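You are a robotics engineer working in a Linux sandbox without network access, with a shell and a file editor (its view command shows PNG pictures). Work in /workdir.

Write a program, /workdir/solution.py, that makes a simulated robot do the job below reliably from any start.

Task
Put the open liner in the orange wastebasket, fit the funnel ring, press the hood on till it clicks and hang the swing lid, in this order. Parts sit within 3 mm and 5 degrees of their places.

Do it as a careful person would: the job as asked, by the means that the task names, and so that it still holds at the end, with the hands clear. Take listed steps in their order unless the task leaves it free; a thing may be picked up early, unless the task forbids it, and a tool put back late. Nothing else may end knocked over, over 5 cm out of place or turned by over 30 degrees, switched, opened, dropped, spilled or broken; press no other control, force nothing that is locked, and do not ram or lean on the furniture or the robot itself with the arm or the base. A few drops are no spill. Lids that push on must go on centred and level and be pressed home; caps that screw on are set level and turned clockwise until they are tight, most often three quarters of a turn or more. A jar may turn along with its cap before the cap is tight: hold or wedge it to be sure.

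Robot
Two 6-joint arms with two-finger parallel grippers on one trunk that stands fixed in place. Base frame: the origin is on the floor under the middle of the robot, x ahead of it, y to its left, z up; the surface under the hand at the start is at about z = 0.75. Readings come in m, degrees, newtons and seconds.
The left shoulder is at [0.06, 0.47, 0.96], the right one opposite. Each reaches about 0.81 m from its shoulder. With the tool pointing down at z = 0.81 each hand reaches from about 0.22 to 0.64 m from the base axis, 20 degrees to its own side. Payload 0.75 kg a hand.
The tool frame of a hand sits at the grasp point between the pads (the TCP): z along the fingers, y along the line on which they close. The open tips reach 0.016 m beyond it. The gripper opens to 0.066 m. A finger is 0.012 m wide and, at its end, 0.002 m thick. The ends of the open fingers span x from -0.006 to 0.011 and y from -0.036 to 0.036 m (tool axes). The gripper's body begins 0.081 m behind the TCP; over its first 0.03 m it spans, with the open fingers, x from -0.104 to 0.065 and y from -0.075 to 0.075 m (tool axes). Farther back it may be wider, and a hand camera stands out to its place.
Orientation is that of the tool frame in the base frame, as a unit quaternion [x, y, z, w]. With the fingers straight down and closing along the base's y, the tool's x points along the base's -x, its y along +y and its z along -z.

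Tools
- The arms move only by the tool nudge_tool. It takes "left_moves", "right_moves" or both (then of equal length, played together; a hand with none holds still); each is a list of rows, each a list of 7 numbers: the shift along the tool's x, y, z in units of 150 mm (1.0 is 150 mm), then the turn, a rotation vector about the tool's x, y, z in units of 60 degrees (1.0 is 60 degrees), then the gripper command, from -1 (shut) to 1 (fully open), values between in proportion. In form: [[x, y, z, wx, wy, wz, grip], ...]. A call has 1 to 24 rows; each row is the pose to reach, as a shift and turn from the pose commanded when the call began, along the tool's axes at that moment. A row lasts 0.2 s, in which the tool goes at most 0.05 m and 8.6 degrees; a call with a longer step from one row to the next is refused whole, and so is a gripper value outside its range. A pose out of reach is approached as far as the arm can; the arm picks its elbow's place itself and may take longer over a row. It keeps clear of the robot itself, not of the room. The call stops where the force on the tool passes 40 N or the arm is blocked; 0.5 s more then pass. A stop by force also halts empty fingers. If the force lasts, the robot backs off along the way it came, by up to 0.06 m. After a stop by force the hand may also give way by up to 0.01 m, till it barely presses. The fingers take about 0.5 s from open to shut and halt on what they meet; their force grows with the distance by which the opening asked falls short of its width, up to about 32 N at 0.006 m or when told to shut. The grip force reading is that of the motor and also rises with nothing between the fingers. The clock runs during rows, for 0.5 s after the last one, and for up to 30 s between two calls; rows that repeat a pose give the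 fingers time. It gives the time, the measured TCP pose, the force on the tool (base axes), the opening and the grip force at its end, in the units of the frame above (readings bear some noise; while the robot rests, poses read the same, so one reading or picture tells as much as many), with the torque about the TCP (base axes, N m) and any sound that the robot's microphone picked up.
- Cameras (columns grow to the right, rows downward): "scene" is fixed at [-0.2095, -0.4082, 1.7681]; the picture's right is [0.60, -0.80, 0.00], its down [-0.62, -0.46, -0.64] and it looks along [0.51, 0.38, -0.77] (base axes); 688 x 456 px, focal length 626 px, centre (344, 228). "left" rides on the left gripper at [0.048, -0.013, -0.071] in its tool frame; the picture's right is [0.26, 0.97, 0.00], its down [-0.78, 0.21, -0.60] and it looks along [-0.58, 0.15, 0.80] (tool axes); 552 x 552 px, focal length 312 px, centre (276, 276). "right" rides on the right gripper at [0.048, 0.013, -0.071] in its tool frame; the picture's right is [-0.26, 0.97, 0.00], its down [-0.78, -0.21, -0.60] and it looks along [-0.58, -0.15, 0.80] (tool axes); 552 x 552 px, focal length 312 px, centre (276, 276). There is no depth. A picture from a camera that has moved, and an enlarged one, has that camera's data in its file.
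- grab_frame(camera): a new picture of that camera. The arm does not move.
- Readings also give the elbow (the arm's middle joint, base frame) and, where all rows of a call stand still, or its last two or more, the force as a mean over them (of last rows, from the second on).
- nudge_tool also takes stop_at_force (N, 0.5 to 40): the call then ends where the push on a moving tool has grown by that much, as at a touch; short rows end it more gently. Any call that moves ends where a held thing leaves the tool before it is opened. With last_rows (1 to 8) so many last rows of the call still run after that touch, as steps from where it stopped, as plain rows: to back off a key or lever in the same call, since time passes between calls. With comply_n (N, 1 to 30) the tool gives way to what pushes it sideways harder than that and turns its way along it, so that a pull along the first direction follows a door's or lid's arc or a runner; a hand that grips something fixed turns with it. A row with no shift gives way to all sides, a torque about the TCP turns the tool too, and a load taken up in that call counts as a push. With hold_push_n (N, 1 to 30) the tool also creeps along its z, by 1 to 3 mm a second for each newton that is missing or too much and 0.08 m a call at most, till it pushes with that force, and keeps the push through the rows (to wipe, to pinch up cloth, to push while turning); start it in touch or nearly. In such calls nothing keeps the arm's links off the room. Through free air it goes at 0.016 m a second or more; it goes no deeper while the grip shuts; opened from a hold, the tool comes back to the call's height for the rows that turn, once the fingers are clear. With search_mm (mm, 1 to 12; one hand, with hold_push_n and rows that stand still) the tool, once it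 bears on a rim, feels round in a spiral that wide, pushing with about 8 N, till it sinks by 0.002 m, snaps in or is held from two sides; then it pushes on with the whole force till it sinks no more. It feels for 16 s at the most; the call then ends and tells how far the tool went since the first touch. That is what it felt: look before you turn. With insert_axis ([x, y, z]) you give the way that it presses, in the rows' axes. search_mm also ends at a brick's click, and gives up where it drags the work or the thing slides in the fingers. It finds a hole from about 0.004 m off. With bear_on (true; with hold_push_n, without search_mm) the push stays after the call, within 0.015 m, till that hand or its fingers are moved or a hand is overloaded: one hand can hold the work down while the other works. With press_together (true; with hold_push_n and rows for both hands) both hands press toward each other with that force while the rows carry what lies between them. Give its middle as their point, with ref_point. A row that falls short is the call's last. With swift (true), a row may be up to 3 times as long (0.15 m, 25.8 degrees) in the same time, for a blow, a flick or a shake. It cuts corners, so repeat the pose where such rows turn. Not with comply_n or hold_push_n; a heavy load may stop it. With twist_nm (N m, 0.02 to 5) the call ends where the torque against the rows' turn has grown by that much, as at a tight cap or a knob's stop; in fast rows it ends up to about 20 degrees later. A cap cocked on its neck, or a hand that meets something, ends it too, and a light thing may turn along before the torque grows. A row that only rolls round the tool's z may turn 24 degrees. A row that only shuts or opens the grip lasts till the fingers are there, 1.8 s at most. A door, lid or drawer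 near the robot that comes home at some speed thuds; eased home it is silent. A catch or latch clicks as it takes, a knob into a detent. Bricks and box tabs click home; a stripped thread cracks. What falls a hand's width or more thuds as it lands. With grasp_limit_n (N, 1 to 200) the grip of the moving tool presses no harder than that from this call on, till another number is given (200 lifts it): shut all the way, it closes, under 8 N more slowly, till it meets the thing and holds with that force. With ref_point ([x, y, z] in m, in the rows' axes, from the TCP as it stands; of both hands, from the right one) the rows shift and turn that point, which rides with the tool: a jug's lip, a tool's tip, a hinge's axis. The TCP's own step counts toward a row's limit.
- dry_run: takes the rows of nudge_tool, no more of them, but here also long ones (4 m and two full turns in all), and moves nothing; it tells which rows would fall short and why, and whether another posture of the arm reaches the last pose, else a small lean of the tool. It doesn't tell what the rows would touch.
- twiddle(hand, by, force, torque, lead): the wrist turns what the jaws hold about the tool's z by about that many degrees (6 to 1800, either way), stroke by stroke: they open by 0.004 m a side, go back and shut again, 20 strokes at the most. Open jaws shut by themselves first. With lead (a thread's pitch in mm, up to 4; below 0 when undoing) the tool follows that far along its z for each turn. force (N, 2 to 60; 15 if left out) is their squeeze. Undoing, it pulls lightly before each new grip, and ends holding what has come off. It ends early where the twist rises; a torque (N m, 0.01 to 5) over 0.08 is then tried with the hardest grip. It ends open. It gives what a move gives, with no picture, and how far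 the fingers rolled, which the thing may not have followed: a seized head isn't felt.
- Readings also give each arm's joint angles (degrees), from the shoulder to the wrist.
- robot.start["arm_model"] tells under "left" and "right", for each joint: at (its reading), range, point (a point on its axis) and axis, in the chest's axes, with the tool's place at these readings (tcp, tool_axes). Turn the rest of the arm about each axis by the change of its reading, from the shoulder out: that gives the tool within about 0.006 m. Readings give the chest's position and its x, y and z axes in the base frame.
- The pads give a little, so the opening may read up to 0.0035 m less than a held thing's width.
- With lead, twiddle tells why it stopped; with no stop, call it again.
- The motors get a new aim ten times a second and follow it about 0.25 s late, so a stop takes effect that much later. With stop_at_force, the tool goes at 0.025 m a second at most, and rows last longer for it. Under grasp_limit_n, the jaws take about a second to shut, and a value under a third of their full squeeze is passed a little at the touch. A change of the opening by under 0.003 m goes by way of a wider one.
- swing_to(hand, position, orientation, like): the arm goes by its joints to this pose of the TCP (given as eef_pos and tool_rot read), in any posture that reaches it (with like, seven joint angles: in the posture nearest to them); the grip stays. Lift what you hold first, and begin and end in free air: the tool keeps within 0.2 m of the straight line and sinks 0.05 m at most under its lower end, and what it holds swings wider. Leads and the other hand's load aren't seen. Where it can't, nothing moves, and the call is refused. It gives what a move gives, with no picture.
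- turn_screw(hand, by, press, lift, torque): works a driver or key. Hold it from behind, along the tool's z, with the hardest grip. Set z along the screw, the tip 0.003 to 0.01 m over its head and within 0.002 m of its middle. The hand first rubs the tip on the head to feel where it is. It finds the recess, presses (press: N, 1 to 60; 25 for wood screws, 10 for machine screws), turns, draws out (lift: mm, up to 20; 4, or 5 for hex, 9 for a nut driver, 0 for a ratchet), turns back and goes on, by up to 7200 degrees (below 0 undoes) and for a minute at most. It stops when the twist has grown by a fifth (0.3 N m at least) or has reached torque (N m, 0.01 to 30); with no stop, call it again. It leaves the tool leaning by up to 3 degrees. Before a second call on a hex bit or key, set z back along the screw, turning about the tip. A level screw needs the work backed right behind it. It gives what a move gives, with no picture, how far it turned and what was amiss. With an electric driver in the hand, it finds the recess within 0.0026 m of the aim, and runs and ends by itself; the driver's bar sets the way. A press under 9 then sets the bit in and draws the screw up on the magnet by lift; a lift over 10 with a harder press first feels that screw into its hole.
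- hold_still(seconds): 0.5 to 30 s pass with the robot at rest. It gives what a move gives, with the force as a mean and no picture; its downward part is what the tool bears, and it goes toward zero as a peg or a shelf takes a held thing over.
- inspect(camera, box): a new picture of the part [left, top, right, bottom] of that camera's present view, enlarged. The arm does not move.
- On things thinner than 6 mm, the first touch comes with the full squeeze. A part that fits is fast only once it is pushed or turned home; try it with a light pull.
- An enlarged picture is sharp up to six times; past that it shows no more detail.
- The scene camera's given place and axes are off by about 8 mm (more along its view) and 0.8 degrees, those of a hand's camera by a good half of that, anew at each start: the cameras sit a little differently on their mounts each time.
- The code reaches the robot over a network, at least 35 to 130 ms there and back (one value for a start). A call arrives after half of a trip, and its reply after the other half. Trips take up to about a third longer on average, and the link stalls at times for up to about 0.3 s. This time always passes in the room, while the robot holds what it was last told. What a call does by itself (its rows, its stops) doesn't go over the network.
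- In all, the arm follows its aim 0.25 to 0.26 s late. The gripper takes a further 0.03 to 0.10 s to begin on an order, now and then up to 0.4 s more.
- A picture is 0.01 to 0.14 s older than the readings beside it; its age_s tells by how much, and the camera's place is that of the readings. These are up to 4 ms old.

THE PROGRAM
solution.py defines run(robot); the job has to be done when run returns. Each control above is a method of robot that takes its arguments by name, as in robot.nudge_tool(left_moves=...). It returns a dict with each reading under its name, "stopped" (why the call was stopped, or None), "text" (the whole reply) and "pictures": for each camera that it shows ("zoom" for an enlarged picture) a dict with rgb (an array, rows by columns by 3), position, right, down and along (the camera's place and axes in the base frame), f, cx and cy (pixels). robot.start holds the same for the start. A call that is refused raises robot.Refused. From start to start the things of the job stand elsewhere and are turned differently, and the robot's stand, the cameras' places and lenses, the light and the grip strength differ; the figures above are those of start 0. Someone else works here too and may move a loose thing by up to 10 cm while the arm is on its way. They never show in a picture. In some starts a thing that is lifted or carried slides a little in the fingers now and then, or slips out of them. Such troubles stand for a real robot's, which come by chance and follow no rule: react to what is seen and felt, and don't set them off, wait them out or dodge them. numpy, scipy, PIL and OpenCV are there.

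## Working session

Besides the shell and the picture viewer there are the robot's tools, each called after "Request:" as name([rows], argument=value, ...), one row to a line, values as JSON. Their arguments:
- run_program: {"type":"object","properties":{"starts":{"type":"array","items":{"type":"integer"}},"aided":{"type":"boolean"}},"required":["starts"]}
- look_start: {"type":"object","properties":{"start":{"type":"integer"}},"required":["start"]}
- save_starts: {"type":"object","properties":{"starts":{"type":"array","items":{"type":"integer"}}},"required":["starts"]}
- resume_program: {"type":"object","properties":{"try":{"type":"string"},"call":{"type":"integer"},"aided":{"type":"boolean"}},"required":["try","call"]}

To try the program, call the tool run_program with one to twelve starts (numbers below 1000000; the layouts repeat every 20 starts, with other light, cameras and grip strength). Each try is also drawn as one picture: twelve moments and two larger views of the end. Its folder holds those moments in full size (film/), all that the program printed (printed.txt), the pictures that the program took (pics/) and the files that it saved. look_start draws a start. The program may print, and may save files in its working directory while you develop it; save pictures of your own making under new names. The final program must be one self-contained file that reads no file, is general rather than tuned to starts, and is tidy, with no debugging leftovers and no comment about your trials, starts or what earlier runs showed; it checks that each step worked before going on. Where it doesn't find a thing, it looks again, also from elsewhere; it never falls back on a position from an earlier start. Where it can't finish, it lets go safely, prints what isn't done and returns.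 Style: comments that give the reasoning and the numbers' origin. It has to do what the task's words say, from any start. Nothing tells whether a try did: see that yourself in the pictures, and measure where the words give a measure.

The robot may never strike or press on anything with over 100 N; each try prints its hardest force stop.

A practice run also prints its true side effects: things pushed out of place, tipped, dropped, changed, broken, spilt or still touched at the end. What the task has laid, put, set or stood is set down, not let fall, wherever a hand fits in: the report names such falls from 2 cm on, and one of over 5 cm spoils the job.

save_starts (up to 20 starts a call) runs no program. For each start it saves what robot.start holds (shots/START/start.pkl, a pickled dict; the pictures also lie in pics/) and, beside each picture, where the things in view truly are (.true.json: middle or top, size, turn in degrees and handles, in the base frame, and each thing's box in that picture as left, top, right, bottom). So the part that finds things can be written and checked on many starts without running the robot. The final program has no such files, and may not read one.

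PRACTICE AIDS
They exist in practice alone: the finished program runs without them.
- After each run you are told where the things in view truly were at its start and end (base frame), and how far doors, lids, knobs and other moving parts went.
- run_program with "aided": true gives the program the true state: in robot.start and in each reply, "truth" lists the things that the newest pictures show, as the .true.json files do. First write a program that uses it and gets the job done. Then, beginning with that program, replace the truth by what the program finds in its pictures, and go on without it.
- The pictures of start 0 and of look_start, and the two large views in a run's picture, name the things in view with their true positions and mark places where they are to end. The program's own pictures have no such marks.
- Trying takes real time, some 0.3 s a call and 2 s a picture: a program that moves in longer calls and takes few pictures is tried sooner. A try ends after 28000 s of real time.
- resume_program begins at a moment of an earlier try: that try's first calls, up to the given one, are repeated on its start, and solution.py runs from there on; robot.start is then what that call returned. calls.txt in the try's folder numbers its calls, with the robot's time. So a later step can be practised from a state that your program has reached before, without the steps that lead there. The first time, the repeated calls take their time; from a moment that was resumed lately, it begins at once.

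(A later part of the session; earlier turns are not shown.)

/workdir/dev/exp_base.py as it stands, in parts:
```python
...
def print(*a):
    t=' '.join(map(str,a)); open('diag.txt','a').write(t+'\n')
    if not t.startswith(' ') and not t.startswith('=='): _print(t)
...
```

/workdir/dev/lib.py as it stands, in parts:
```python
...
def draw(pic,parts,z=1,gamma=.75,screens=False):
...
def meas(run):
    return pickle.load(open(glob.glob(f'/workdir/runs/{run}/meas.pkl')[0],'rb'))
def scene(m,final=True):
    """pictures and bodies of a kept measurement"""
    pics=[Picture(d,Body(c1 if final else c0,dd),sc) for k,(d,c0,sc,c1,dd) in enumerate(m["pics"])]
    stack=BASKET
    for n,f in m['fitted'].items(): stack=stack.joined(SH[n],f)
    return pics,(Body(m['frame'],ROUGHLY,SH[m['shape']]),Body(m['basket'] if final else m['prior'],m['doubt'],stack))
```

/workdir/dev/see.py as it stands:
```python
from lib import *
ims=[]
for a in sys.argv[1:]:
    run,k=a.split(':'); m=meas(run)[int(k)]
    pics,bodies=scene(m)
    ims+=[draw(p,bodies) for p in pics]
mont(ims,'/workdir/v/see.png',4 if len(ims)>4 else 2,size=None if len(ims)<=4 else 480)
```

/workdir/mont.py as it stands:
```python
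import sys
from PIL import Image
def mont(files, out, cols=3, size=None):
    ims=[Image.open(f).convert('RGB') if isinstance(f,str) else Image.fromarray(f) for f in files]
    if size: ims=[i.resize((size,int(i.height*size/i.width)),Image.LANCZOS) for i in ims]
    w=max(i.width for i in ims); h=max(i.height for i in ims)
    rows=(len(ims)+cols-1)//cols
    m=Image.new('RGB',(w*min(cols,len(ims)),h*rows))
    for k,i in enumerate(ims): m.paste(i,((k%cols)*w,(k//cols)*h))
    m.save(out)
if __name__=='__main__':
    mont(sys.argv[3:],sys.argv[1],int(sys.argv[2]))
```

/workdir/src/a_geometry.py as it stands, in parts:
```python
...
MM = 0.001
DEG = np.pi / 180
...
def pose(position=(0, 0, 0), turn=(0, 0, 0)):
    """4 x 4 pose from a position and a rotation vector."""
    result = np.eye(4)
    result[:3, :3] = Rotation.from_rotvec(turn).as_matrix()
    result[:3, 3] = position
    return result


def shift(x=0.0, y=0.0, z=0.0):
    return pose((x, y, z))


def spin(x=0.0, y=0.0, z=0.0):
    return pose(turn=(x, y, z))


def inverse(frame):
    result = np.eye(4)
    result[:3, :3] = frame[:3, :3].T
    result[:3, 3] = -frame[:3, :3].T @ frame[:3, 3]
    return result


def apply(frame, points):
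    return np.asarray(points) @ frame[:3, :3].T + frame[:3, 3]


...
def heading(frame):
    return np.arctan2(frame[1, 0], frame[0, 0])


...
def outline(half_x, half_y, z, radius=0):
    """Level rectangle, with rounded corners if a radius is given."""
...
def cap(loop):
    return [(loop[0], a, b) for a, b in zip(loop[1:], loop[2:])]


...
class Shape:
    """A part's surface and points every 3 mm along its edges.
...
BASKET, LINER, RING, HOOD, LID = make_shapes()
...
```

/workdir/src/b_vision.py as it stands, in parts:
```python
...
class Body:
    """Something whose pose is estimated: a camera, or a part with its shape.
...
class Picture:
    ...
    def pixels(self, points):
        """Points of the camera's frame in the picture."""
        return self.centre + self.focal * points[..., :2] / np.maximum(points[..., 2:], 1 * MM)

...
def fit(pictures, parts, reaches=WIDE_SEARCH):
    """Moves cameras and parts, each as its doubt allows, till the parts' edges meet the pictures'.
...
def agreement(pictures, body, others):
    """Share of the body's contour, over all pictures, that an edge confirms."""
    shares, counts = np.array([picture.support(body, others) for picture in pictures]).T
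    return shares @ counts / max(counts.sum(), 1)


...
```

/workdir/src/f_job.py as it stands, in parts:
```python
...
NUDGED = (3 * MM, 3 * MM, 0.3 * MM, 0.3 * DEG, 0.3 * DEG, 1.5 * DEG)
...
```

```bash
cd /workdir && cat src/b_vision.py; cat dev/exp_base.py dev/dev.py
```

```text
# ---------------------------------------------------------------- pictures

def sample(image, pixels):
    """Bilinear lookup; pixels has the shape (rows, columns, 2)."""
    return cv2.remap(image, pixels.astype(np.float32), None, cv2.INTER_LINEAR,
                     borderMode=cv2.BORDER_REPLICATE)


def soft_step(value, low, high):
    """-1 up to low, +1 from high on."""
    return np.clip(2 * (value - low) / (high - low) - 1, -1, 1)


class Body:
    """Something whose pose is estimated: a camera, or a part with its shape.

    `doubt` holds the standard deviations of the pose along and about its own axes.
    """

    def __init__(self, frame, doubt, shape=None):
        self.pose, self.doubt, self.shape = frame, np.array(doubt, float), shape


STANDING = (0.05, 0.05, 0.2 * MM, 0.1 * DEG, 0.1 * DEG, 0.5)  # free only on its support
FIXED = (0.01 * MM,) * 3 + (0.01 * DEG,) * 3
WIDE_SEARCH = (30, 18, 11, 7, 5, 3, 2.5)


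class Picture:
    """A picture, its camera, and the grippers (triangles in the camera's frame) that hide things."""

    def __init__(self, data, camera, screens=()):
        self.rgb, self.camera, self.screens = data["rgb"], camera, list(screens)
        self.focal = data["f"]
        self.centre = np.array([data["cx"], data["cy"]]) - 0.5  # pixel centres are whole numbers
        self.limit = np.array(self.rgb.shape[1::-1])
        # The root evens out the noise and lifts edges in the dark parts.
        root = cv2.GaussianBlur(np.sqrt(self.rgb.astype(np.float32) / 255 + 0.01), (0, 0), 0.9)
        self.slope = [cv2.Sobel(root, cv2.CV_32F, *order) / 8 for order in ((1, 0), (0, 1))]
        self.noise = float(np.median(np.linalg.norm(self.slope[0], axis=2)))
        self.colours = {}

    def pixels(self, points):
        """Points of the camera's frame in the picture."""
        return self.centre + self.focal * points[..., :2] / np.maximum(points[..., 2:], 1 * MM)

    def paint(self, triangles, scale=1.0, corner=(0, 0), size=None):
        """Mask of triangles (camera frame), scaled and cut out from corner on."""
        size = np.ceil(self.limit * scale).astype(int) if size is None else size
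        mask = np.zeros(size[::-1], np.uint8)
        corners = (self.pixels(triangles) + 0.5) * scale - 0.5 - corner
        for triangle in np.round(np.clip(corners, -1e5, 1e5) * 8).astype(np.int32):
            cv2.fillConvexPoly(mask, triangle, 1, shift=3)
        return mask

    def colour(self, name):
        """Map from -1 to 1 of how much a pixel looks like the named colour."""
        if not self.colours:
            rgb = cv2.GaussianBlur(self.rgb.astype(np.float32), (0, 0), 1.2) + 4
            # The light's cast and strength come from the grey table: it fills most of the
            # picture's dull (chroma under 0.3) and not dark pixels.
            light = rgb.mean(2)
            dull = (np.ptp(rgb, axis=2) < 0.3 * rgb.max(2)) & (light > 0.6 * np.percentile(light, 85))
            rgb /= np.median(rgb[dull], 0) if dull.any() else light.mean()
            red, green, blue = rgb.transpose(2, 0, 1)
            light = rgb.mean(2)
            around = cv2.medianBlur(np.uint8(np.clip(light * 120, 0, 255)), 41) / np.float32(120)
            self.colours = {
                "orange": np.minimum(soft_step(np.log(red / green), 0.12, 0.4), soft_step(red, 0.2, 0.4)),
                "black": -soft_step(red, 0.45, 0.8),
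                "slate": np.minimum(soft_step(np.log(blue / red), 0.03, 0.2), -soft_step(blue, 1.0, 1.3)),
                "white": np.minimum(soft_step(light / np.maximum(around, 0.85), 1.0, 1.2),
                                    -soft_step(np.abs(np.log(red / blue)), 0.2, 0.4))}
        return self.colours[name]

    def scale(self, body):
        """Pixels for a metre at the body."""
        return self.focal / np.linalg.norm(apply(body.pose, (0, 0, 0.8 * body.shape.size[2])) - self.camera.pose[:3, 3])

    def grain(self, body):
        """The unit in which the body's edges are judged: a pixel, or more if it is close or enlarged."""
        return max(1.0, body.shape.slack * self.scale(body) / 1.3)

    def uncertainty(self, body):
        """By how many pixels the doubts about body and camera may put an edge off."""
        spreads = np.array([body.doubt[0], body.doubt[3:].max() * body.shape.size.max() / 2, self.camera.doubt[0]])
        return np.linalg.norm([*spreads * self.scale(body), self.camera.doubt[3] * self.focal])

    def edges(self, body, others, reach, vote=False):
        """Looks for the body's edges within reach pixels of where its pose puts them.

        Returns the edge points that should show (body frame), the edges' normals in the
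        picture, the pixels found, their weights (0: none found) and the contour flags.
        """
        shape, view = body.shape, inverse(self.camera.pose) @ body.pose
        index, contour = shape.visible(inverse(view)[:3, 3])
        points = apply(view, shape.points[index])
        pixels = self.pixels(points)
        along, inward = (unit(self.pixels(apply(view, shape.points[index] + 0.1 * MM * way[index])) - pixels)
                         for way in (shape.along, shape.face_a + shape.face_b))
        normal = along[:, ::-1] * (-1, 1)
        normal *= np.where(dot(normal, inward) > 0, -1, 1)[:, None]
        shown = (points[:, 2] > 0.02) & ((pixels > 3) & (pixels < self.limit - 4)).all(1)
        # An edge that only just peeps out from behind something would be taken for that thing's edge.
        beside = points + 3 * shape.slack * np.c_[normal, np.zeros(len(normal))]
        for screen in self.screens + [apply(inverse(self.camera.pose) @ other.pose, other.shape.triangles)
                                      for other in others if other is not body]:
            for spots in (points, beside):
                shown[shown] = ~behind(screen, np.zeros(3), spots[shown])
        index, contour, pixels, along, normal = (values[shown] for values in (index, contour, pixels, along, normal))
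        if not len(index):
            return np.zeros((0, 3)), pixels, pixels, np.zeros(0), contour
        steps = np.arange(-reach, reach + 0.25, 0.5)
        line = pixels[:, None] + normal[:, None] * steps[:, None]
        # Three parallel lines are averaged, against the grain.
        slope = np.stack([sum(sample(s, line + k * along[:, None]) for k in (-2, 0, 2)) / 3
                          for s in self.slope], -1)
        strength, stray = (np.linalg.norm(dot(slope, way[:, None, None]), axis=2) for way in (normal, along))
        middle = strength[:, 1:-1]
        peak = ((middle > strength[:, :-2]) & (middle >= strength[:, 2:])
                & (middle > 2.5 * stray[:, 1:-1]) & (middle > 0.002 + 1.5 * self.noise))
        merit = peak * np.minimum(middle / 0.03, 1)  # an edge counts fully from a slope of 0.03 a pixel on
        # On a contour, an edge at which the part's colour ends counts thrice as much as a shadow's or a glint's.
        for tint in set(shape.tints[index]):
            mine = contour & (shape.tints[index] == tint)
            drop = sum(np.sign(k) * sample(self.colour(tint), line[:, 1:-1] - k * normal[:, None]) for k in (-4, -2, 2, 4))
            merit[mine] *= np.clip(drop[mine] / 3, 0, 1) * 0.67 + 0.33
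        # Rims have edges side by side, and the nearest one is often the wrong one. So a wide search
        # first lets all points vote for a common shift, and then takes the edges nearest to that.
        expected, spread = np.zeros((len(index), 1)), reach
        if vote:
            shifts = np.array(list(itertools.product(np.linspace(-0.8, 0.8, 21) * reach, repeat=2)))
            shifts = shifts[np.linalg.norm(shifts, axis=1) < 0.81 * reach]
            nearness = np.exp(-(np.subtract.outer(steps[1:-1], steps) / (0.15 * reach)) ** 2)
            ballots = (merit[:, :, None] * nearness[None]).max(1) * np.where(contour, 1, 0.5)[:, None]
            votes = np.take_along_axis(ballots, np.round(2 * (normal @ shifts.T + reach)).astype(int), 1).sum(0)
            expected = normal @ shifts[np.argmax(votes * (1 - 0.1 * dot(shifts, shifts) / reach ** 2))][:, None]
            spread = reach / 2
        merit = merit * np.exp(-2 * ((steps[1:-1] - expected) / spread) ** 2)
        best, rows = merit.argmax(1) + 1, np.arange(len(index))
        a, b, c = (strength[rows, best + k] for k in (-1, 0, 1))
        distance = steps[best] + np.clip(0.25 * (a - c) / np.minimum(a - 2 * b + c, -1e-9), -0.5, 0.5)
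        weight = (merit.max(1) > 0) * np.minimum(b / 0.03, 1)
        return shape.points[index], normal, pixels + normal * distance[:, None], weight, contour

    def support(self, body, others=()):
        """Share of the body's contour that an edge confirms, and how many points show."""
        points, normal, found, weight, contour = self.edges(body, others, 3 * self.grain(body))
        miss = dot(self.pixels(apply(inverse(self.camera.pose) @ body.pose, points)) - found, normal)
        hits = (weight > 0) & (np.abs(miss) < 1.3 * self.grain(body))
        return (hits[contour].mean() if contour.any() else 0.0), int(contour.sum())


def fit(pictures, parts, reaches=WIDE_SEARCH):
    """Moves cameras and parts, each as its doubt allows, till the parts' edges meet the pictures'.

    Gauss-Newton on the distances across the edges, with Cauchy weights against clutter.
    Each entry of reaches is one new search for the edges, that many grains wide if the doubts
    call for as much.
    """
    bodies = list({id(b): b for b in [p.camera for p in pictures] + list(parts)}.values())
    slot = {id(body): slice(6 * k, 6 * k + 6) for k, body in enumerate(bodies)}
    priors = [body.pose for body in bodies]
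    stiffness = np.concatenate([body.doubt for body in bodies]) ** -2.0
    for reach in reaches:
        matches = []
        for picture, part in itertools.product(pictures, parts):
            grain = picture.grain(part)
            width = min(reach * grain, max(3 * grain, 2.5 * picture.uncertainty(part)))
            matches.append((picture, part, grain, width, picture.edges(part, parts, width, vote=width > 5 * grain)))
        for _ in range(3):
            hessian = np.diag(stiffness)
            gradient = stiffness * np.concatenate([offset(a, b.pose) for a, b in zip(priors, bodies)])
            for picture, part, grain, width, (points, normal, found, weight, contour) in matches:
                view = inverse(picture.camera.pose) @ part.pose
                seen = apply(view, points)
                miss = dot(picture.pixels(seen) - found, normal)
                pull = np.c_[normal, -dot(normal, seen[:, :2]) / seen[:, 2]] * picture.focal / seen[:, 2:]
                own = pull @ view[:3, :3]
                jacobian = np.zeros((len(points), len(gradient)))
                jacobian[:, slot[id(picture.camera)]] = -np.c_[pull, np.cross(seen, pull)]
                jacobian[:, slot[id(part)]] = np.c_[own, np.cross(points, own)]
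                # Neighbouring points err alike, so each counts as a reading good to 2 grains only.
                trust = weight * np.where(contour, 1, 0.5) / (1 + (4 * miss / width) ** 2) / (2 * grain) ** 2
                hessian += jacobian.T @ (jacobian * trust[:, None])
                gradient += jacobian.T @ (miss * trust)
            step = -np.linalg.solve(hessian, gradient)
            for body in bodies:
                body.pose = moved(body.pose, step[slot[id(body)]])


def agreement(pictures, body, others):
    """Share of the body's contour, over all pictures, that an edge confirms."""
    shares, counts = np.array([picture.support(body, others) for picture in pictures]).T
    return shares @ counts / max(counts.sum(), 1)


def guesses(picture, shape, rests, region, count=4):
    """The poses on the table at which the shape's colour and outline suit the picture best.

    A mask of the shape, ringed by a band that should have another colour, is slid over
    the colour map at a third of the size. Perspective changes the mask, so it is drawn
    anew for each 7 cm cell of the region ((x0, x1), (y0, y1)) and each 15 degrees.
    """
    scale, margin, cell = 1 / 3, 150, 0.07
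    colour = cv2.resize(picture.colour(shape.colour), None, fx=scale, fy=scale, interpolation=cv2.INTER_AREA)
    for screen in picture.screens:
        colour[picture.paint(screen, scale, size=np.array(colour.shape[::-1])) > 0] = 0
    colour = np.pad(colour, margin)
    to_camera, found = inverse(picture.camera.pose), []
    axes = [np.linspace(low + cell / 2, high - cell / 2, max(1, round((high - low) / cell)))
            for low, high in region]
    for (x, y), rest in itertools.product(itertools.product(*axes), rests):
        top = apply(shift(x, y, TABLE) @ rest, shape.painted.reshape(-1, 3))
        middle = apply(to_camera, np.array([x, y, top[:, 2].mean()]))
        spot = picture.pixels(middle)
        if middle[2] < 0.1 or (spot < 0).any() or (spot > picture.limit).any():
            continue
        slide = int(0.7 * cell * picture.focal * scale / middle[2]) + 1
        for yaw in np.arange(0, 180 if rest[2, 2] ** 2 > 0.99 else 360, 15) * DEG:
            view = to_camera @ shift(x, y, TABLE) @ spin(z=yaw) @ rest
            pixels = picture.pixels(apply(view, shape.triangles.reshape(-1, 3))) * scale
            corner = np.floor(pixels.min(0)).astype(int) - 5
            size = np.ceil(pixels.max(0)).astype(int) + 5 - corner
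            low, high = corner + margin - slide, corner + margin + size + slide
            if (low < 0).any() or (high > colour.shape[::-1]).any():
                continue
            window = colour[low[1]:high[1], low[0]:high[0]]
            if (window > 0).mean() < 0.03:
                break
            mask = picture.paint(apply(view, shape.painted), scale, corner, size)
            band = cv2.dilate(mask, np.ones((7, 7), np.uint8)) - mask
            score = cv2.matchTemplate(window, np.float32(mask / mask.sum() - band / band.sum()), cv2.TM_CCORR)
            _, best, _, at = cv2.minMaxLoc(score)
            ray = picture.camera.pose[:3, :3] @ np.r_[
                (spot + (np.array(at) - slide) / scale - picture.centre) / picture.focal, 1]
            eye = picture.camera.pose[:3, 3]
            place = eye + ray * (top[:, 2].mean() - eye[2]) / min(ray[2], -0.05)
            found.append((best / 2, shift(place[0], place[1], TABLE) @ spin(z=yaw) @ rest))
    chosen = []
    for score, frame in sorted(found, key=lambda entry: -entry[0]):
        if score > 0.2 and len(chosen) < count and all(
                np.linalg.norm(frame[:3, 3] - other[:3, 3]) > 0.03 or abs(frame[:3, 0] @ other[:3, 0]) < 0.85
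                or frame[:3, 2] @ other[:3, 2] < 0.85 for other in chosen):
            chosen.append(frame)
    return chosen


def colour_match(picture, part):
    """How well the part's colour fills its painted faces and ends at their border (up to 1)."""
    mask = picture.paint(apply(inverse(picture.camera.pose) @ part.pose, part.shape.painted))
    band = cv2.dilate(mask, np.ones((13, 13), np.uint8)) - mask
    for screen in picture.screens:
        free = 1 - picture.paint(screen)
        mask, band = mask * free, band * free
    if not mask.any() or not band.any():
        return 0.0
    colour = picture.colour(part.shape.colour)
    return float(colour[mask > 0].mean() - colour[band > 0].mean()) / 2


def colour_share(picture, part, others):
    """The share of points on the part's painted faces that have its colour, of those that show."""
    to_camera = inverse(picture.camera.pose)
    weights = np.array([mix for mix in itertools.product(range(1, 7), repeat=3) if sum(mix) == 8]) / 8
    points = apply(to_camera @ part.pose, weights @ part.shape.painted).reshape(-1, 3)
    points = points[((picture.pixels(points) > 0) & (picture.pixels(points) < picture.limit)).all(1)]
    for screen in picture.screens + [apply(to_camera @ body.pose, body.shape.triangles) for body in (part, *others)]:
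        points = points[~behind(screen, np.zeros(3), points)]
    if not len(points):
        return 0.0
    return (sample(picture.colour(part.shape.colour), picture.pixels(points)[None]) > -0.4).mean()


def recognise(picture, shape, region, expected=(), rests=(np.eye(4),)):
    """The best fit of a shape that lies on the table within the region, or None.

    A thing of like colour, such as the flat spare bag, fits a piece of the contour only, or
    only if the camera is turned by more than the arm can err. The picture's camera is left at
    the pose that goes with the fit.
    """
    camera, best = picture.camera.pose, (0, None, picture.camera.pose)
    for guess in [*expected, *guesses(picture, shape, rests, region)]:
        picture.camera.pose, part = camera, Body(guess, STANDING, shape)
        fit([picture], [part])
        (support, count), colour = picture.support(part), colour_match(picture, part)
        whole = shape.visible((inverse(part.pose) @ picture.camera.pose)[:3, 3])[1].sum()
        turn = np.linalg.norm(offset(camera, picture.camera.pose)[3:])
        if support > 0.68 and support * count > whole / 2 and colour > 0.35 and turn < 7.5 * DEG:
            best = max(best, (support + colour / 4, part, picture.camera.pose), key=lambda entry: entry[0])
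    picture.camera.pose = best[2]
    return best[1]


def camera_mount(hand, data):
    """Pose in the tool frame of a hand's camera, corrected by where its open fingers show.

    The camera sits some mm off its given place; the fingers are the reference that counts.
    data is a picture with fully open fingers; the nominal place is from the robot's description.
    """
    side = 1 if hand == "left" else -1
    nominal = from_axes((side * 0.2566, 0.9665, 0), (-0.7756, side * 0.206, -0.5968),
                        (-0.5768, side * 0.1529, 0.8025), (0.048, -side * 0.0125, -0.0715))
    picture = Picture(data, None)
    light = cv2.GaussianBlur(np.sqrt(picture.rgb.max(2).astype(np.float32) / 255), (0, 0), 1)
    points, along = [], []
    for finger, ((a, b), count) in itertools.product((1, -1), zip(FINGER_EDGES, (24, 8, 24))):
        points += list((np.linspace(a, b, count) + (0, 0.033, 0)) * (1, finger, 1))
        along += [(b - a) * (finger, 1, finger) / 100] * count
    points, along = np.array(points), np.array(along)

    def project(error, points=points):
        return picture.pixels(apply(inverse(shift(*error[:3]) @ nominal @ spin(*error[3:])), points))

    error = np.zeros(6)
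    outward = unit(project(error, points + along) - project(error))[:, ::-1] * (-1, 1)
    grid = np.array(list(itertools.product(range(-12, 13), range(-10, 11), range(-12, 13, 2)))) * MM
    pixels = project(error, points - grid[:, None])
    contrast = sample(light, pixels + 3 * outward) - sample(light, pixels - 3 * outward)
    error[:3] = grid[np.clip(contrast, -0.15, 0.15).mean(1).argmax()]
    stiffness = np.array((10 * MM,) * 3 + (0.7 * DEG,) * 3) ** -2.0
    for reach in (5, 3, 3):
        steps = np.arange(-reach, reach + 0.1, 0.25)
        line = project(error)[:, None] + outward[:, None] * steps[:, None]
        rise = sample(light, line + 0.75 * outward[:, None]) - sample(light, line - 0.75 * outward[:, None])
        miss = steps[rise.argmax(1)]
        trust = (rise.max(1) > 0.04) / (1 + (3 * miss / reach) ** 2)
        jacobian = np.array([dot(project(error + 1e-5 * e) - project(error), outward) / 1e-5 for e in np.eye(6)])
        error += np.linalg.solve(jacobian * trust @ jacobian.T + np.diag(stiffness),
                                 jacobian @ (trust * miss) - stiffness * error)
    confirmed = (rise.max(1) > 0.04) & (np.abs(miss) < 1.1)
    return shift(*error[:3]) @ nominal @ spin(*error[3:]), confirmed.reshape(2, -1).mean(1).min()

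import pickle as _pk, time
_print=print
def print(*a):
    t=' '.join(map(str,a)); open('diag.txt','a').write(t+'\n')
    if not t.startswith(' ') and not t.startswith('=='): _print(t)
class Log:
    """Development wrapper: records every call."""
    def __init__(s, robot):
        s._r = robot; s.start = robot.start; s.Refused = robot.Refused; s.log = [('start', {}, robot.start)]
    def __getattr__(s, name):
        def call(**kw):
            r = getattr(s._r, name)(**kw); s.log.append((name, kw, r))
            if r.get('heard') or r.get('stopped'): print('  !!', len(s.log)-1, name, r.get('heard'), r.get('stopped'))
            return r
        return call
    def save(s): _pk.dump(s.log, open('log.pkl', 'wb'))
def toolT(s,h): return pose(s[h+'_eef_pos'],Rotation.from_quat(s[h+'_tool_rot']).as_rotvec())
_run = run
def run(robot):
    np.set_printoptions(suppress=True, linewidth=200)
    robot = Log(robot)
    try: main(robot)
    finally: robot.save(); _pk.dump(KEPT, open('meas.pkl','wb')); print('cpu', round(time.process_time()))
def fmt(v): return '[%s | %s]'%(' '.join('%.1f'%x for x in v[:3]/MM),' '.join('%.1f'%x for x in v[3:]/DEG))
def show(name,T): print(name, (T[:3,3]/MM).round(1), (Rotation.from_matrix(T[:3,:3]).as_euler('xyz')/DEG).round(1))
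TN={'liner':'open liner','funnel ring':'funnel ring','hood':'basket hood','swing lid':'swing lid'}
def tru(r,shape):
    T={t['name']:t for t in r.get('truth',[])}; t=T.get(TN[shape.name]); b=T.get('orange wastebasket')
    if t and b:
        d=spin(z=-b['yaw']*DEG)[:3,:3]@(np.array(t['centre'])-b['centre'])/MM
        print('   TRUE',shape.name,d.round(1),'yaw',(t['yaw']-b['yaw']+90)%180-90 if 'yaw' in t else '','tilt',t.get('tilt',''),b['tilt'],t.get('top_z',''),'basket',b['centre'],b['yaw'])
def desc(p):
    if p is None: return 'NONE'
    W=spin(z=(p.pinch.closing-90)*DEG)[:3,0]
    return '%s %d,%d/%d l%2.0f t%4.0f c%.0f'%(p.hand.name[0],*p.pinch.point[:2],p.pinch.slant,np.arcsin(abs(p.grip[:3,2]@W))/DEG,999 if p.turn is None else p.turn/DEG,p.cost)
KEPT=[]
def keep(job,shape,pictures,cameras,starts,doubt,frame,basket):
    KEPT.append(dict(shape=shape.name,pics=[(dict(rgb=p.rgb,f=p.focal,cx=p.centre[0]+.5,cy=p.centre[1]+.5),c,p.screens,p.camera.pose,p.camera.doubt) for p,c in zip(pictures,cameras)],
        starts=starts,doubt=doubt,prior=job.basket,frame=frame,basket=basket,fitted={s.name:f for s,f in job.fitted.items()},truth=job.rig.reading.get('truth'),call=len(job.rig.robot.log),
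        tool=job.rig.other(job.observer).tool(),held=job.plan is not None))
import io as _io
STATES=[]
class _P(_pk.Pickler):
    def persistent_id(s,o):
        if isinstance(o,Log): return 'ROBOT'
        if isinstance(o,type) and globals().get(o.__name__) is o: return o.__name__
        if isinstance(o,Shape):
            for n in ('BASKET','LINER','RING','HOOD','LID'):
                if globals()[n] is o: return n
def checkpoint(job,label,args):
    b=_io.BytesIO(); _P(b).dump((job,args)); r=job.rig.robot
    k=len(r.log)-1+r.__dict__.get("base",0); STATES.append((k,label,b.getvalue())); print("  @",k,label)
def restore(robot,run,call,label=None):
    class U(_pk.Unpickler):
        def persistent_load(s,n): return robot if n=='ROBOT' else globals()[n]
    robot.start=_pk.load(open('/workdir/runs/%s/states.pkl'%run,'rb'))[0]; _START.append(robot.start)
    return U(_io.BytesIO([b for c,l,b in _pk.load(open('/workdir/runs/%s/states.pkl'%run,'rb'))[1] if c==call and label in (None,l)][-1])).load()
def _wrap(name):
    f=getattr(Job,name)
    def g(s,*a): checkpoint(s,name,a); return f(s,*a)
    setattr(Job,name,g)
for _n in ('complete','pick','insert','release','inspect','press','take_stock'): _wrap(_n)
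_run2=run
def run(robot):
    try: _run2(robot)
    finally: _pk.dump((_START[0] if _START else robot.start,STATES),open('states.pkl','wb'))
_START=[]
def resume(robot,*cands):
    def gap(c): return abs(float(open('/workdir/runs/%s/calls.txt'%c[0]).read().split('\n')[c[1]-1].split()[1])-robot.start['time_s'])
    c=min(cands,key=gap); print('resumed',c,'%.2f'%gap(c)); now=robot.start
    job,args=restore(robot,*c); robot.base=c[1]
    if 'left_eef_pos' in now: job.rig.reading=now
    return job,args
main = _run
```

```bash
cd /workdir/dev && cat lib.py && python3 see.py 034_start125:0 034_start125:1 034_start125:2 034_start125:3 && cat ../runs/034_start125/diag.txt
```

```text
import glob,sys,pickle,json
sys.path.insert(0,'/workdir')
exec(compile(''.join(open(f).read() for f in sorted(glob.glob('/workdir/src/[a-z]_*.py'))),'core','exec'))
from mont import mont
def fmt(v): return '[%s | %s]'%(' '.join('%.1f'%x for x in v[:3]/MM),' '.join('%.1f'%x for x in v[3:]/DEG))
NAMES={'funnel ring':RING,'swing lid':LID,'basket hood':HOOD,'orange wastebasket':BASKET,'open liner':LINER}
def truth(st):
    return {NAMES[t['name']]:pose(t['centre'][:2]+[.75],(0,0,t.get('yaw',93)*DEG)) for t in json.load(open(f'/workdir/shots/{st%20}/pics/000_scene.true.json'))['things'] if t['name'] in NAMES}
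def toolT(s,h): return pose(s[h+'_eef_pos'],Rotation.from_quat(s[h+'_tool_rot']).as_rotvec())
def draw(pic,parts,z=1,gamma=.75,screens=False):
    im=np.uint8(255*(pic.rgb/255)**gamma)
    if screens:
        for s in pic.screens:
            cv2.drawContours(im,cv2.findContours(pic.paint(s),cv2.RETR_LIST,cv2.CHAIN_APPROX_NONE)[0],-1,(255,0,255),1)
    if z!=1: im=cv2.resize(im,None,fx=z,fy=z,interpolation=cv2.INTER_CUBIC if z>1 else cv2.INTER_AREA)
    for b in parts:
        P,n,f,w,c=pic.edges(b,parts,3)
        U=pic.pixels(apply(inverse(pic.camera.pose)@b.pose,P))
        for u,ww,m in zip(U,w,dot(U-f,n)):
            u=np.round((u+.5)*z-.5).astype(int); im[u[1]:u[1]+1+(z>1),u[0]:u[0]+1+(z>1)]=(0,255,0) if ww>0 and abs(m)<1.3 else (0,160,255)
    return im
np.set_printoptions(suppress=True,linewidth=200)
def show(name,T): print(name,(T[:3,3]/MM).round(1),(Rotation.from_matrix(T[:3,:3]).as_euler('xyz')/DEG).round(1))
class Replay:
    """Shots of a logged run; .at(k) makes the rig see shot k."""
    def __init__(s,run):
        s.log=pickle.load(open(glob.glob(f'/workdir/runs/{run}*/log.pkl')[0],'rb')); s.start=s.log[0][2]; s.shots=[]; rd=s.start
        for i,(n,kw,r) in enumerate(s.log):
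            if n in('grab_frame','inspect'): s.shots.append((i,kw['camera'],r,rd))
            elif 'left_eef_pos' in r: rd=r
        s.rig=Rig(s)
    def at(s,k,zoom=False):
        i,c,s.r,s.rig.reading=s.shots[k]
        if c=='scene': return None,None
        h=s.rig.hands[HANDS.index(c)]
        return h,s.rig.picture(h,around=apply(h.tool(),(0,0,.2)) if 'zoom' in s.r['pictures'] else None)
    def grab_frame(s,**k): return s.r
    inspect=grab_frame
SH={s.name:s for s in (BASKET,LINER,RING,HOOD,LID)}
def meas(run):
    return pickle.load(open(glob.glob(f'/workdir/runs/{run}/meas.pkl')[0],'rb'))
def scene(m,final=True):
    """pictures and bodies of a kept measurement"""
    pics=[Picture(d,Body(c1 if final else c0,dd),sc) for k,(d,c0,sc,c1,dd) in enumerate(m["pics"])]
    stack=BASKET
    for n,f in m['fitted'].items(): stack=stack.joined(SH[n],f)
    return pics,(Body(m['frame'],ROUGHLY,SH[m['shape']]),Body(m['basket'] if final else m['prior'],m['doubt'],stack))
resumed ('033_start125', 94) 0.00
  @ 94 inspect
  fit 1 of 1 0.65/96 0.98/176 cam [0.9 2.3 0.4 | 0.3 0.1 -0.1] basket [-2.4 3.5 -0.0 | 0.0 0.1 0.5]
  tint 0.98
  sits [5.3 -8.3 0.0 | 0.1 -0.1 -1.1]
   TRUE liner [  3.8  -6.2 -13. ] yaw  tilt  0 0.886 basket [0.462, -0.069, 0.825] 133.0
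== deep 0 0.009241903005252766
  tool right 2.2315219097832117
  confirm 0.88/95 [1.2 -0.6 -0.7 | 0.1 0.1 -0.1]
  -- in
   TRUE liner [  3.8  -6.2 -13. ] yaw  tilt  0 0.886 basket [0.462, -0.069, 0.825] 133.0
  -- w 40
   TRUE liner [  3.8  -6.2 -13. ] yaw  tilt  0 0.886 basket [0.462, -0.069, 0.825] 133.0
  -- w 34
   TRUE liner [  3.8  -6.2 -13. ] yaw  tilt  0 0.886 basket [0.462, -0.069, 0.825] 133.0
  -- w 28
   TRUE liner [  4.4  -4.1 -13. ] yaw  tilt  0 0.886 basket [0.462, -0.069, 0.825] 133.0
  -- w 24
   TRUE liner [  3.6  -2.  -13. ] yaw  tilt  0 0.886 basket [0.462, -0.069, 0.825] 133.0
  -- w 20
   TRUE liner [  4.9   0.9 -13. ] yaw  tilt  0 0.886 basket [0.462, -0.069, 0.825] 133.0
  -- w 16
   TRUE liner [  5.6   3.  -13. ] yaw  tilt  0 0.886 basket [0.462, -0.069, 0.825] 133.0
  -- open
   TRUE liner [  5.6   3.  -13. ] yaw  tilt  0 0.886 basket [0.462, -0.069, 0.825] 133.0
  -- left
   TRUE liner [  5.6   3.  -13. ] yaw  tilt  0 0.886 basket [0.462, -0.069, 0.825] 133.0
  resync [-1.63592366  0.14999008 -0.19191739  0.07533875  0.41727529 -1.06397164]
  @ 129 inspect
  fit 1 of 1 0.73/130 1.00/153 cam [3.9 1.7 0.4 | 0.5 -0.1 -0.1] basket [-1.8 -2.0 0.0 | 0.0 -0.0 -0.1]
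  tint 0.97
  sits [5.7 3.1 -0.1 | 0.0 0.2 -0.2]
   TRUE liner [  5.6   3.  -13. ] yaw  tilt  0 0.886 basket [0.462, -0.069, 0.825] 133.0
== lift 1 0.005743151576831528
  tool right 11.853107553911865
  confirm 1.00/90 [2.8 0.3 -0.3 | -0.2 0.1 -0.1]
  -- in
   TRUE liner [  5.7   2.8 -13. ] yaw  tilt  0 0.886 basket [0.466, -0.067, 0.825] 135.0
  -- shut 0.0
   TRUE liner [  5.7   2.7 -13. ] yaw  tilt  0 0.886 basket [0.466, -0.066, 0.825] 136.0
  -- up 5.3 [  7.9   2.1 -13.9]
   TRUE liner [  5.7   2.7 -13. ] yaw  tilt  0 0.886 basket [0.467, -0.067, 0.825] 136.0
  -- open
   TRUE liner [  5.7   2.7 -13. ] yaw  tilt  0 0.886 basket [0.467, -0.067, 0.825] 136.0
  -- left
   TRUE liner [  5.7   2.7 -13. ] yaw  tilt  0 0.886 basket [0.467, -0.067, 0.825] 136.0
  @ 162 inspect
  fit 1 of 1 0.96/75 0.98/133 cam [1.8 3.0 0.7 | 0.3 0.0 1.6] basket [-3.0 -2.5 0.0 | 0.1 0.1 1.4]
  tint 0.99
  sits [7.1 3.0 -0.0 | -0.0 -0.1 -0.4]
   TRUE liner [  5.7   2.7 -13. ] yaw  tilt  0 0.886 basket [0.467, -0.067, 0.825] 136.0
== lift 1 0.007084318565565572
  tool right 14.267075379588734
  resync [ 2.58554265 -0.33237829  0.66412762 -0.03741595 -0.3674472   1.92611199]
  confirm 0.92/95 [2.0 -1.3 -1.0 | 0.4 0.6 0.4]
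  -- in
   TRUE liner [  5.7   2.7 -13. ] yaw  tilt  0 0.886 basket [0.467, -0.067, 0.825] 136.0
  -- shut 0.0014
   TRUE liner [  6.4   2.  -13. ] yaw  tilt  0 0.886 basket [0.467, -0.067, 0.825] 136.0
  -- up 6.6 [ 0.4 -0.4  7. ]
   TRUE liner [ 3.5  0.6 -9. ] yaw  tilt  0 0.893 basket [0.467, -0.067, 0.825] 136.0
  -- open
   TRUE liner [  0.7   0.7 -13. ] yaw  tilt  0 0.887 basket [0.467, -0.067, 0.825] 136.0
  -- left
   TRUE liner [  0.7   0.7 -13. ] yaw  tilt  0 0.886 basket [0.467, -0.067, 0.825] 136.0
  @ 190 inspect
  fit 1 of 1 0.79/99 0.97/126 cam [1.2 1.3 0.2 | 0.2 0.4 0.8] basket [-0.1 -0.9 0.1 | 0.0 0.1 1.0]
  tint 0.99
  sits [0.8 1.0 -0.1 | -0.0 -0.2 -1.0]
   TRUE liner [  0.7   0.7 -13. ] yaw  tilt  0 0.886 basket [0.467, -0.067, 0.825] 136.0
cpu 4
```

View /workdir/v/see.png

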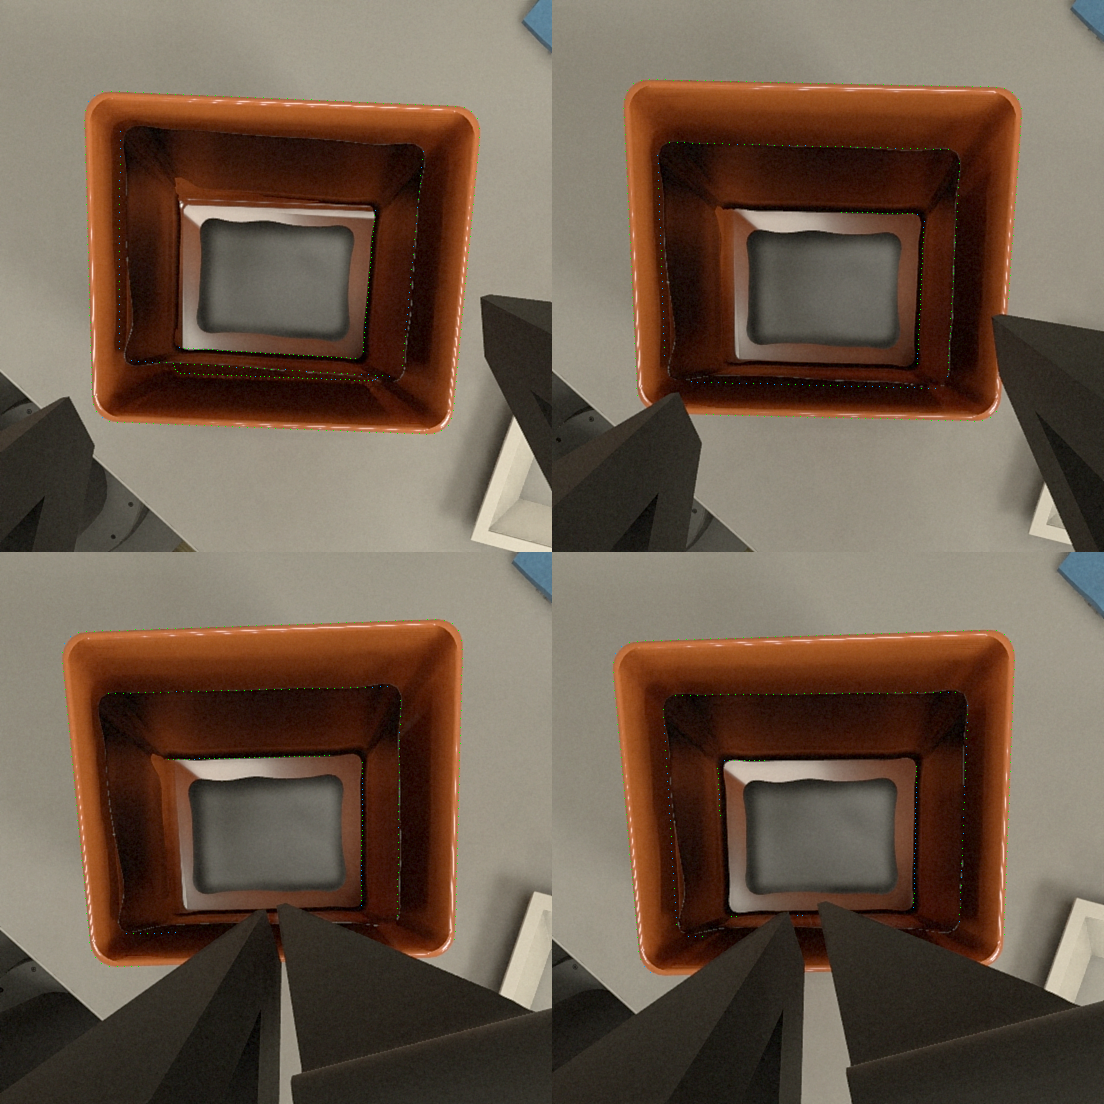

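```bash
cd /workdir/dev && cat > t_over.py <<'E'
from lib import *
def true_rel(m):
    T={t['name']:t for t in m['truth']}; t=T['open liner']; b=T['orange wastebasket']
    d=spin(z=-b['yaw']*DEG)[:3,:3]@(np.array(t['centre'])-b['centre'])
    if np.cos(heading(m['basket'])-b['yaw']*DEG)<0: d=-d
    return d[:2],t
if __name__=='__main__':
  ims=[]
  for a in sys.argv[1:]:
    run,k=a.split(':'); m=meas(run)[int(k)]; pics,(part,st)=scene(m); p=pics[0]
    d,t=true_rel(m); rel=inverse(st.pose)@part.pose; print(d/MM,rel[:2,3]/MM,t)
    L=st.pose@shift(*d,.004)@spin(z=heading(rel))
    im=cv2.resize(np.uint8(255*(p.rgb/255)**.55),None,fx=2,fy=2,interpolation=cv2.INTER_CUBIC)
    for F,loop,col in ((L,outline(60.8,47.5,132),(0,255,0)),(L,outline(60.5,46.8,2.5),(0,255,255)),(st.pose,outline(65,52.5,4),(255,0,255))):
        lo=np.array(loop)*MM
        P=np.concatenate([np.linspace(a,b,14) for a,b in zip(lo,np.roll(lo,1,0))])
        for u in p.pixels(apply(inverse(p.camera.pose)@F,P)): cv2.circle(im,tuple(np.round((u+.5)*2-.5).astype(int).tolist()),1,col,-1)
    ims.append(im[140:900,140:960])
  mont(ims,'/workdir/v/see.png',2)
E
python3 t_over.py 034_start125:0 034_start125:1 034_start125:2 034_start125:3
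```

```text
[ 3.75547919 -6.23669592] [ 5.31681413 -8.27541529] {'name': 'open liner', 'centre': [0.464, -0.062, 0.812], 'corners': [[0.536, -0.076, 0.754], [0.459, 0.011, 0.754], [0.392, -0.048, 0.794], [0.469, -0.135, 0.754]], 'top_z': 0.886}
[5.55469756 3.02412549] [5.74315158 3.05709491] {'name': 'open liner', 'centre': [0.456, -0.067, 0.812], 'corners': [[0.529, -0.079, 0.754], [0.45, 0.006, 0.754], [0.384, -0.054, 0.794], [0.462, -0.14, 0.754]], 'top_z': 0.886}
[5.70535554 2.72927062] [7.08431857 3.01395144] {'name': 'open liner', 'centre': [0.461, -0.065, 0.812], 'corners': [[0.534, -0.073, 0.754], [0.451, 0.008, 0.754], [0.388, -0.056, 0.794], [0.471, -0.137, 0.754]], 'top_z': 0.886}
[0.7193398  0.69465837] [0.7854671  0.99841816] {'name': 'open liner', 'centre': [0.466, -0.067, 0.812], 'corners': [[0.539, -0.077, 0.754], [0.457, 0.006, 0.754], [0.393, -0.058, 0.794], [0.475, -0.14, 0.754]], 'top_z': 0.886}
```

View /workdir/v/see.png

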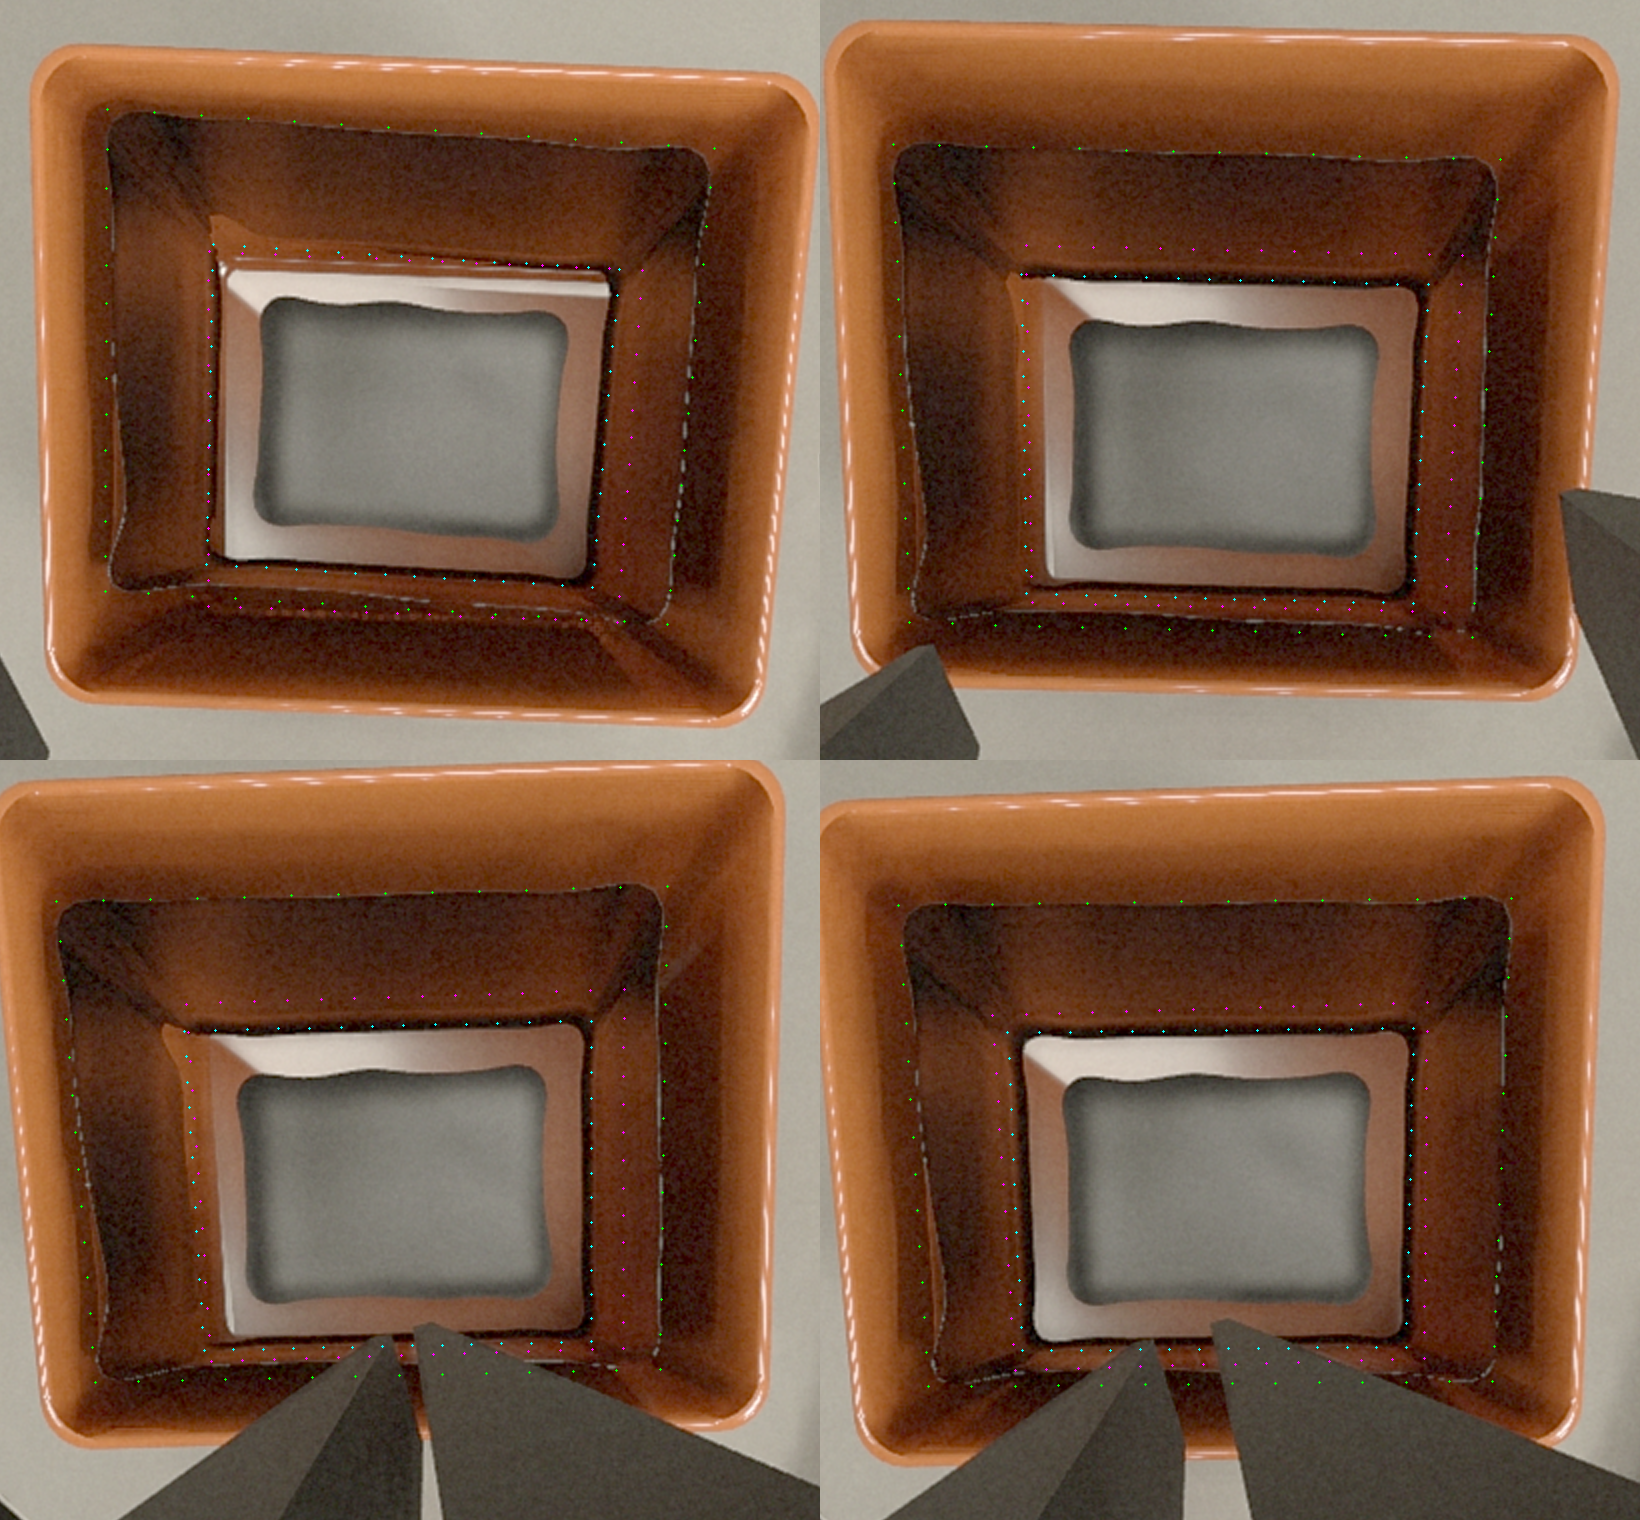

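```bash
cd /workdir/dev && cat > t_over2.py <<'E'
from lib import *
from t_over import true_rel
def floor_shape(a=46,b=33,z=2,slack=1.6):
    f=Shape("liner","black",cap(outline(a,b,z,5)),slack=slack)
    f.triangles,f.painted,f.size=LINER.triangles,LINER.painted,LINER.size
    return f
ims=[]
for a in sys.argv[1:]:
  for k,m in enumerate(meas(a)):
    if m['shape']!='liner' or m['held'] or len(m['pics'])!=1: continue
    d,t=true_rel(m); out=[]
    for sh in (LINER,floor_shape(),floor_shape(45,32),floor_shape(47,34)):
        pics,(part,st)=scene(m,False); part=Body(m['starts'][0],NUDGED,sh)
        fit(pics,(part,st)); rel=inverse(st.pose)@part.pose
        out.append('%5.1f %5.1f y%4.1f s%.2f/%.2f'%(*((rel[:2,3]-d)/MM),heading(rel)/DEG,agreement(pics,part,(part,st)),agreement(pics,st,(part,st))))
        if len(out)==2: ims.append(draw(pics[0],(part,st)))
    print(a,k,(d/MM).round(1),' | '.join(out))
mont(ims,'/workdir/v/see.png',2 if len(ims)<=4 else 4,size=None if len(ims)<=4 else 400)
E
python3 t_over2.py 034_start125
```

```text
034_start125 0 [ 3.8 -6.2]   1.6  -2.0 y-1.1 s0.65/0.98 |  -0.3   0.3 y-1.0 s1.00/0.99 |  -0.4   0.4 y-0.4 s0.91/0.98 |  -0.6   0.4 y-0.8 s0.97/0.99
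034_start125 1 [5.6 3. ]   0.2   0.0 y-0.2 s0.73/1.00 |  -0.8  -0.7 y-0.3 s1.00/0.99 |  -0.9  -1.0 y 0.1 s0.92/0.99 |  -1.2  -0.8 y-0.1 s0.92/0.99
034_start125 2 [5.7 2.7]   1.4   0.3 y-0.4 s0.96/0.98 |  -0.4  -0.5 y-0.7 s1.00/0.98 |  -0.3  -1.0 y-1.0 s0.89/0.98 |  -1.0  -0.2 y-0.9 s0.86/0.98
034_start125 3 [0.7 0.7]   0.1   0.3 y-1.0 s0.79/0.97 |  -0.9  -0.6 y-0.9 s1.00/0.97 |  -0.7  -1.5 y-0.2 s0.92/0.97 |  -1.1  -0.1 y-0.8 s0.95/0.98
```

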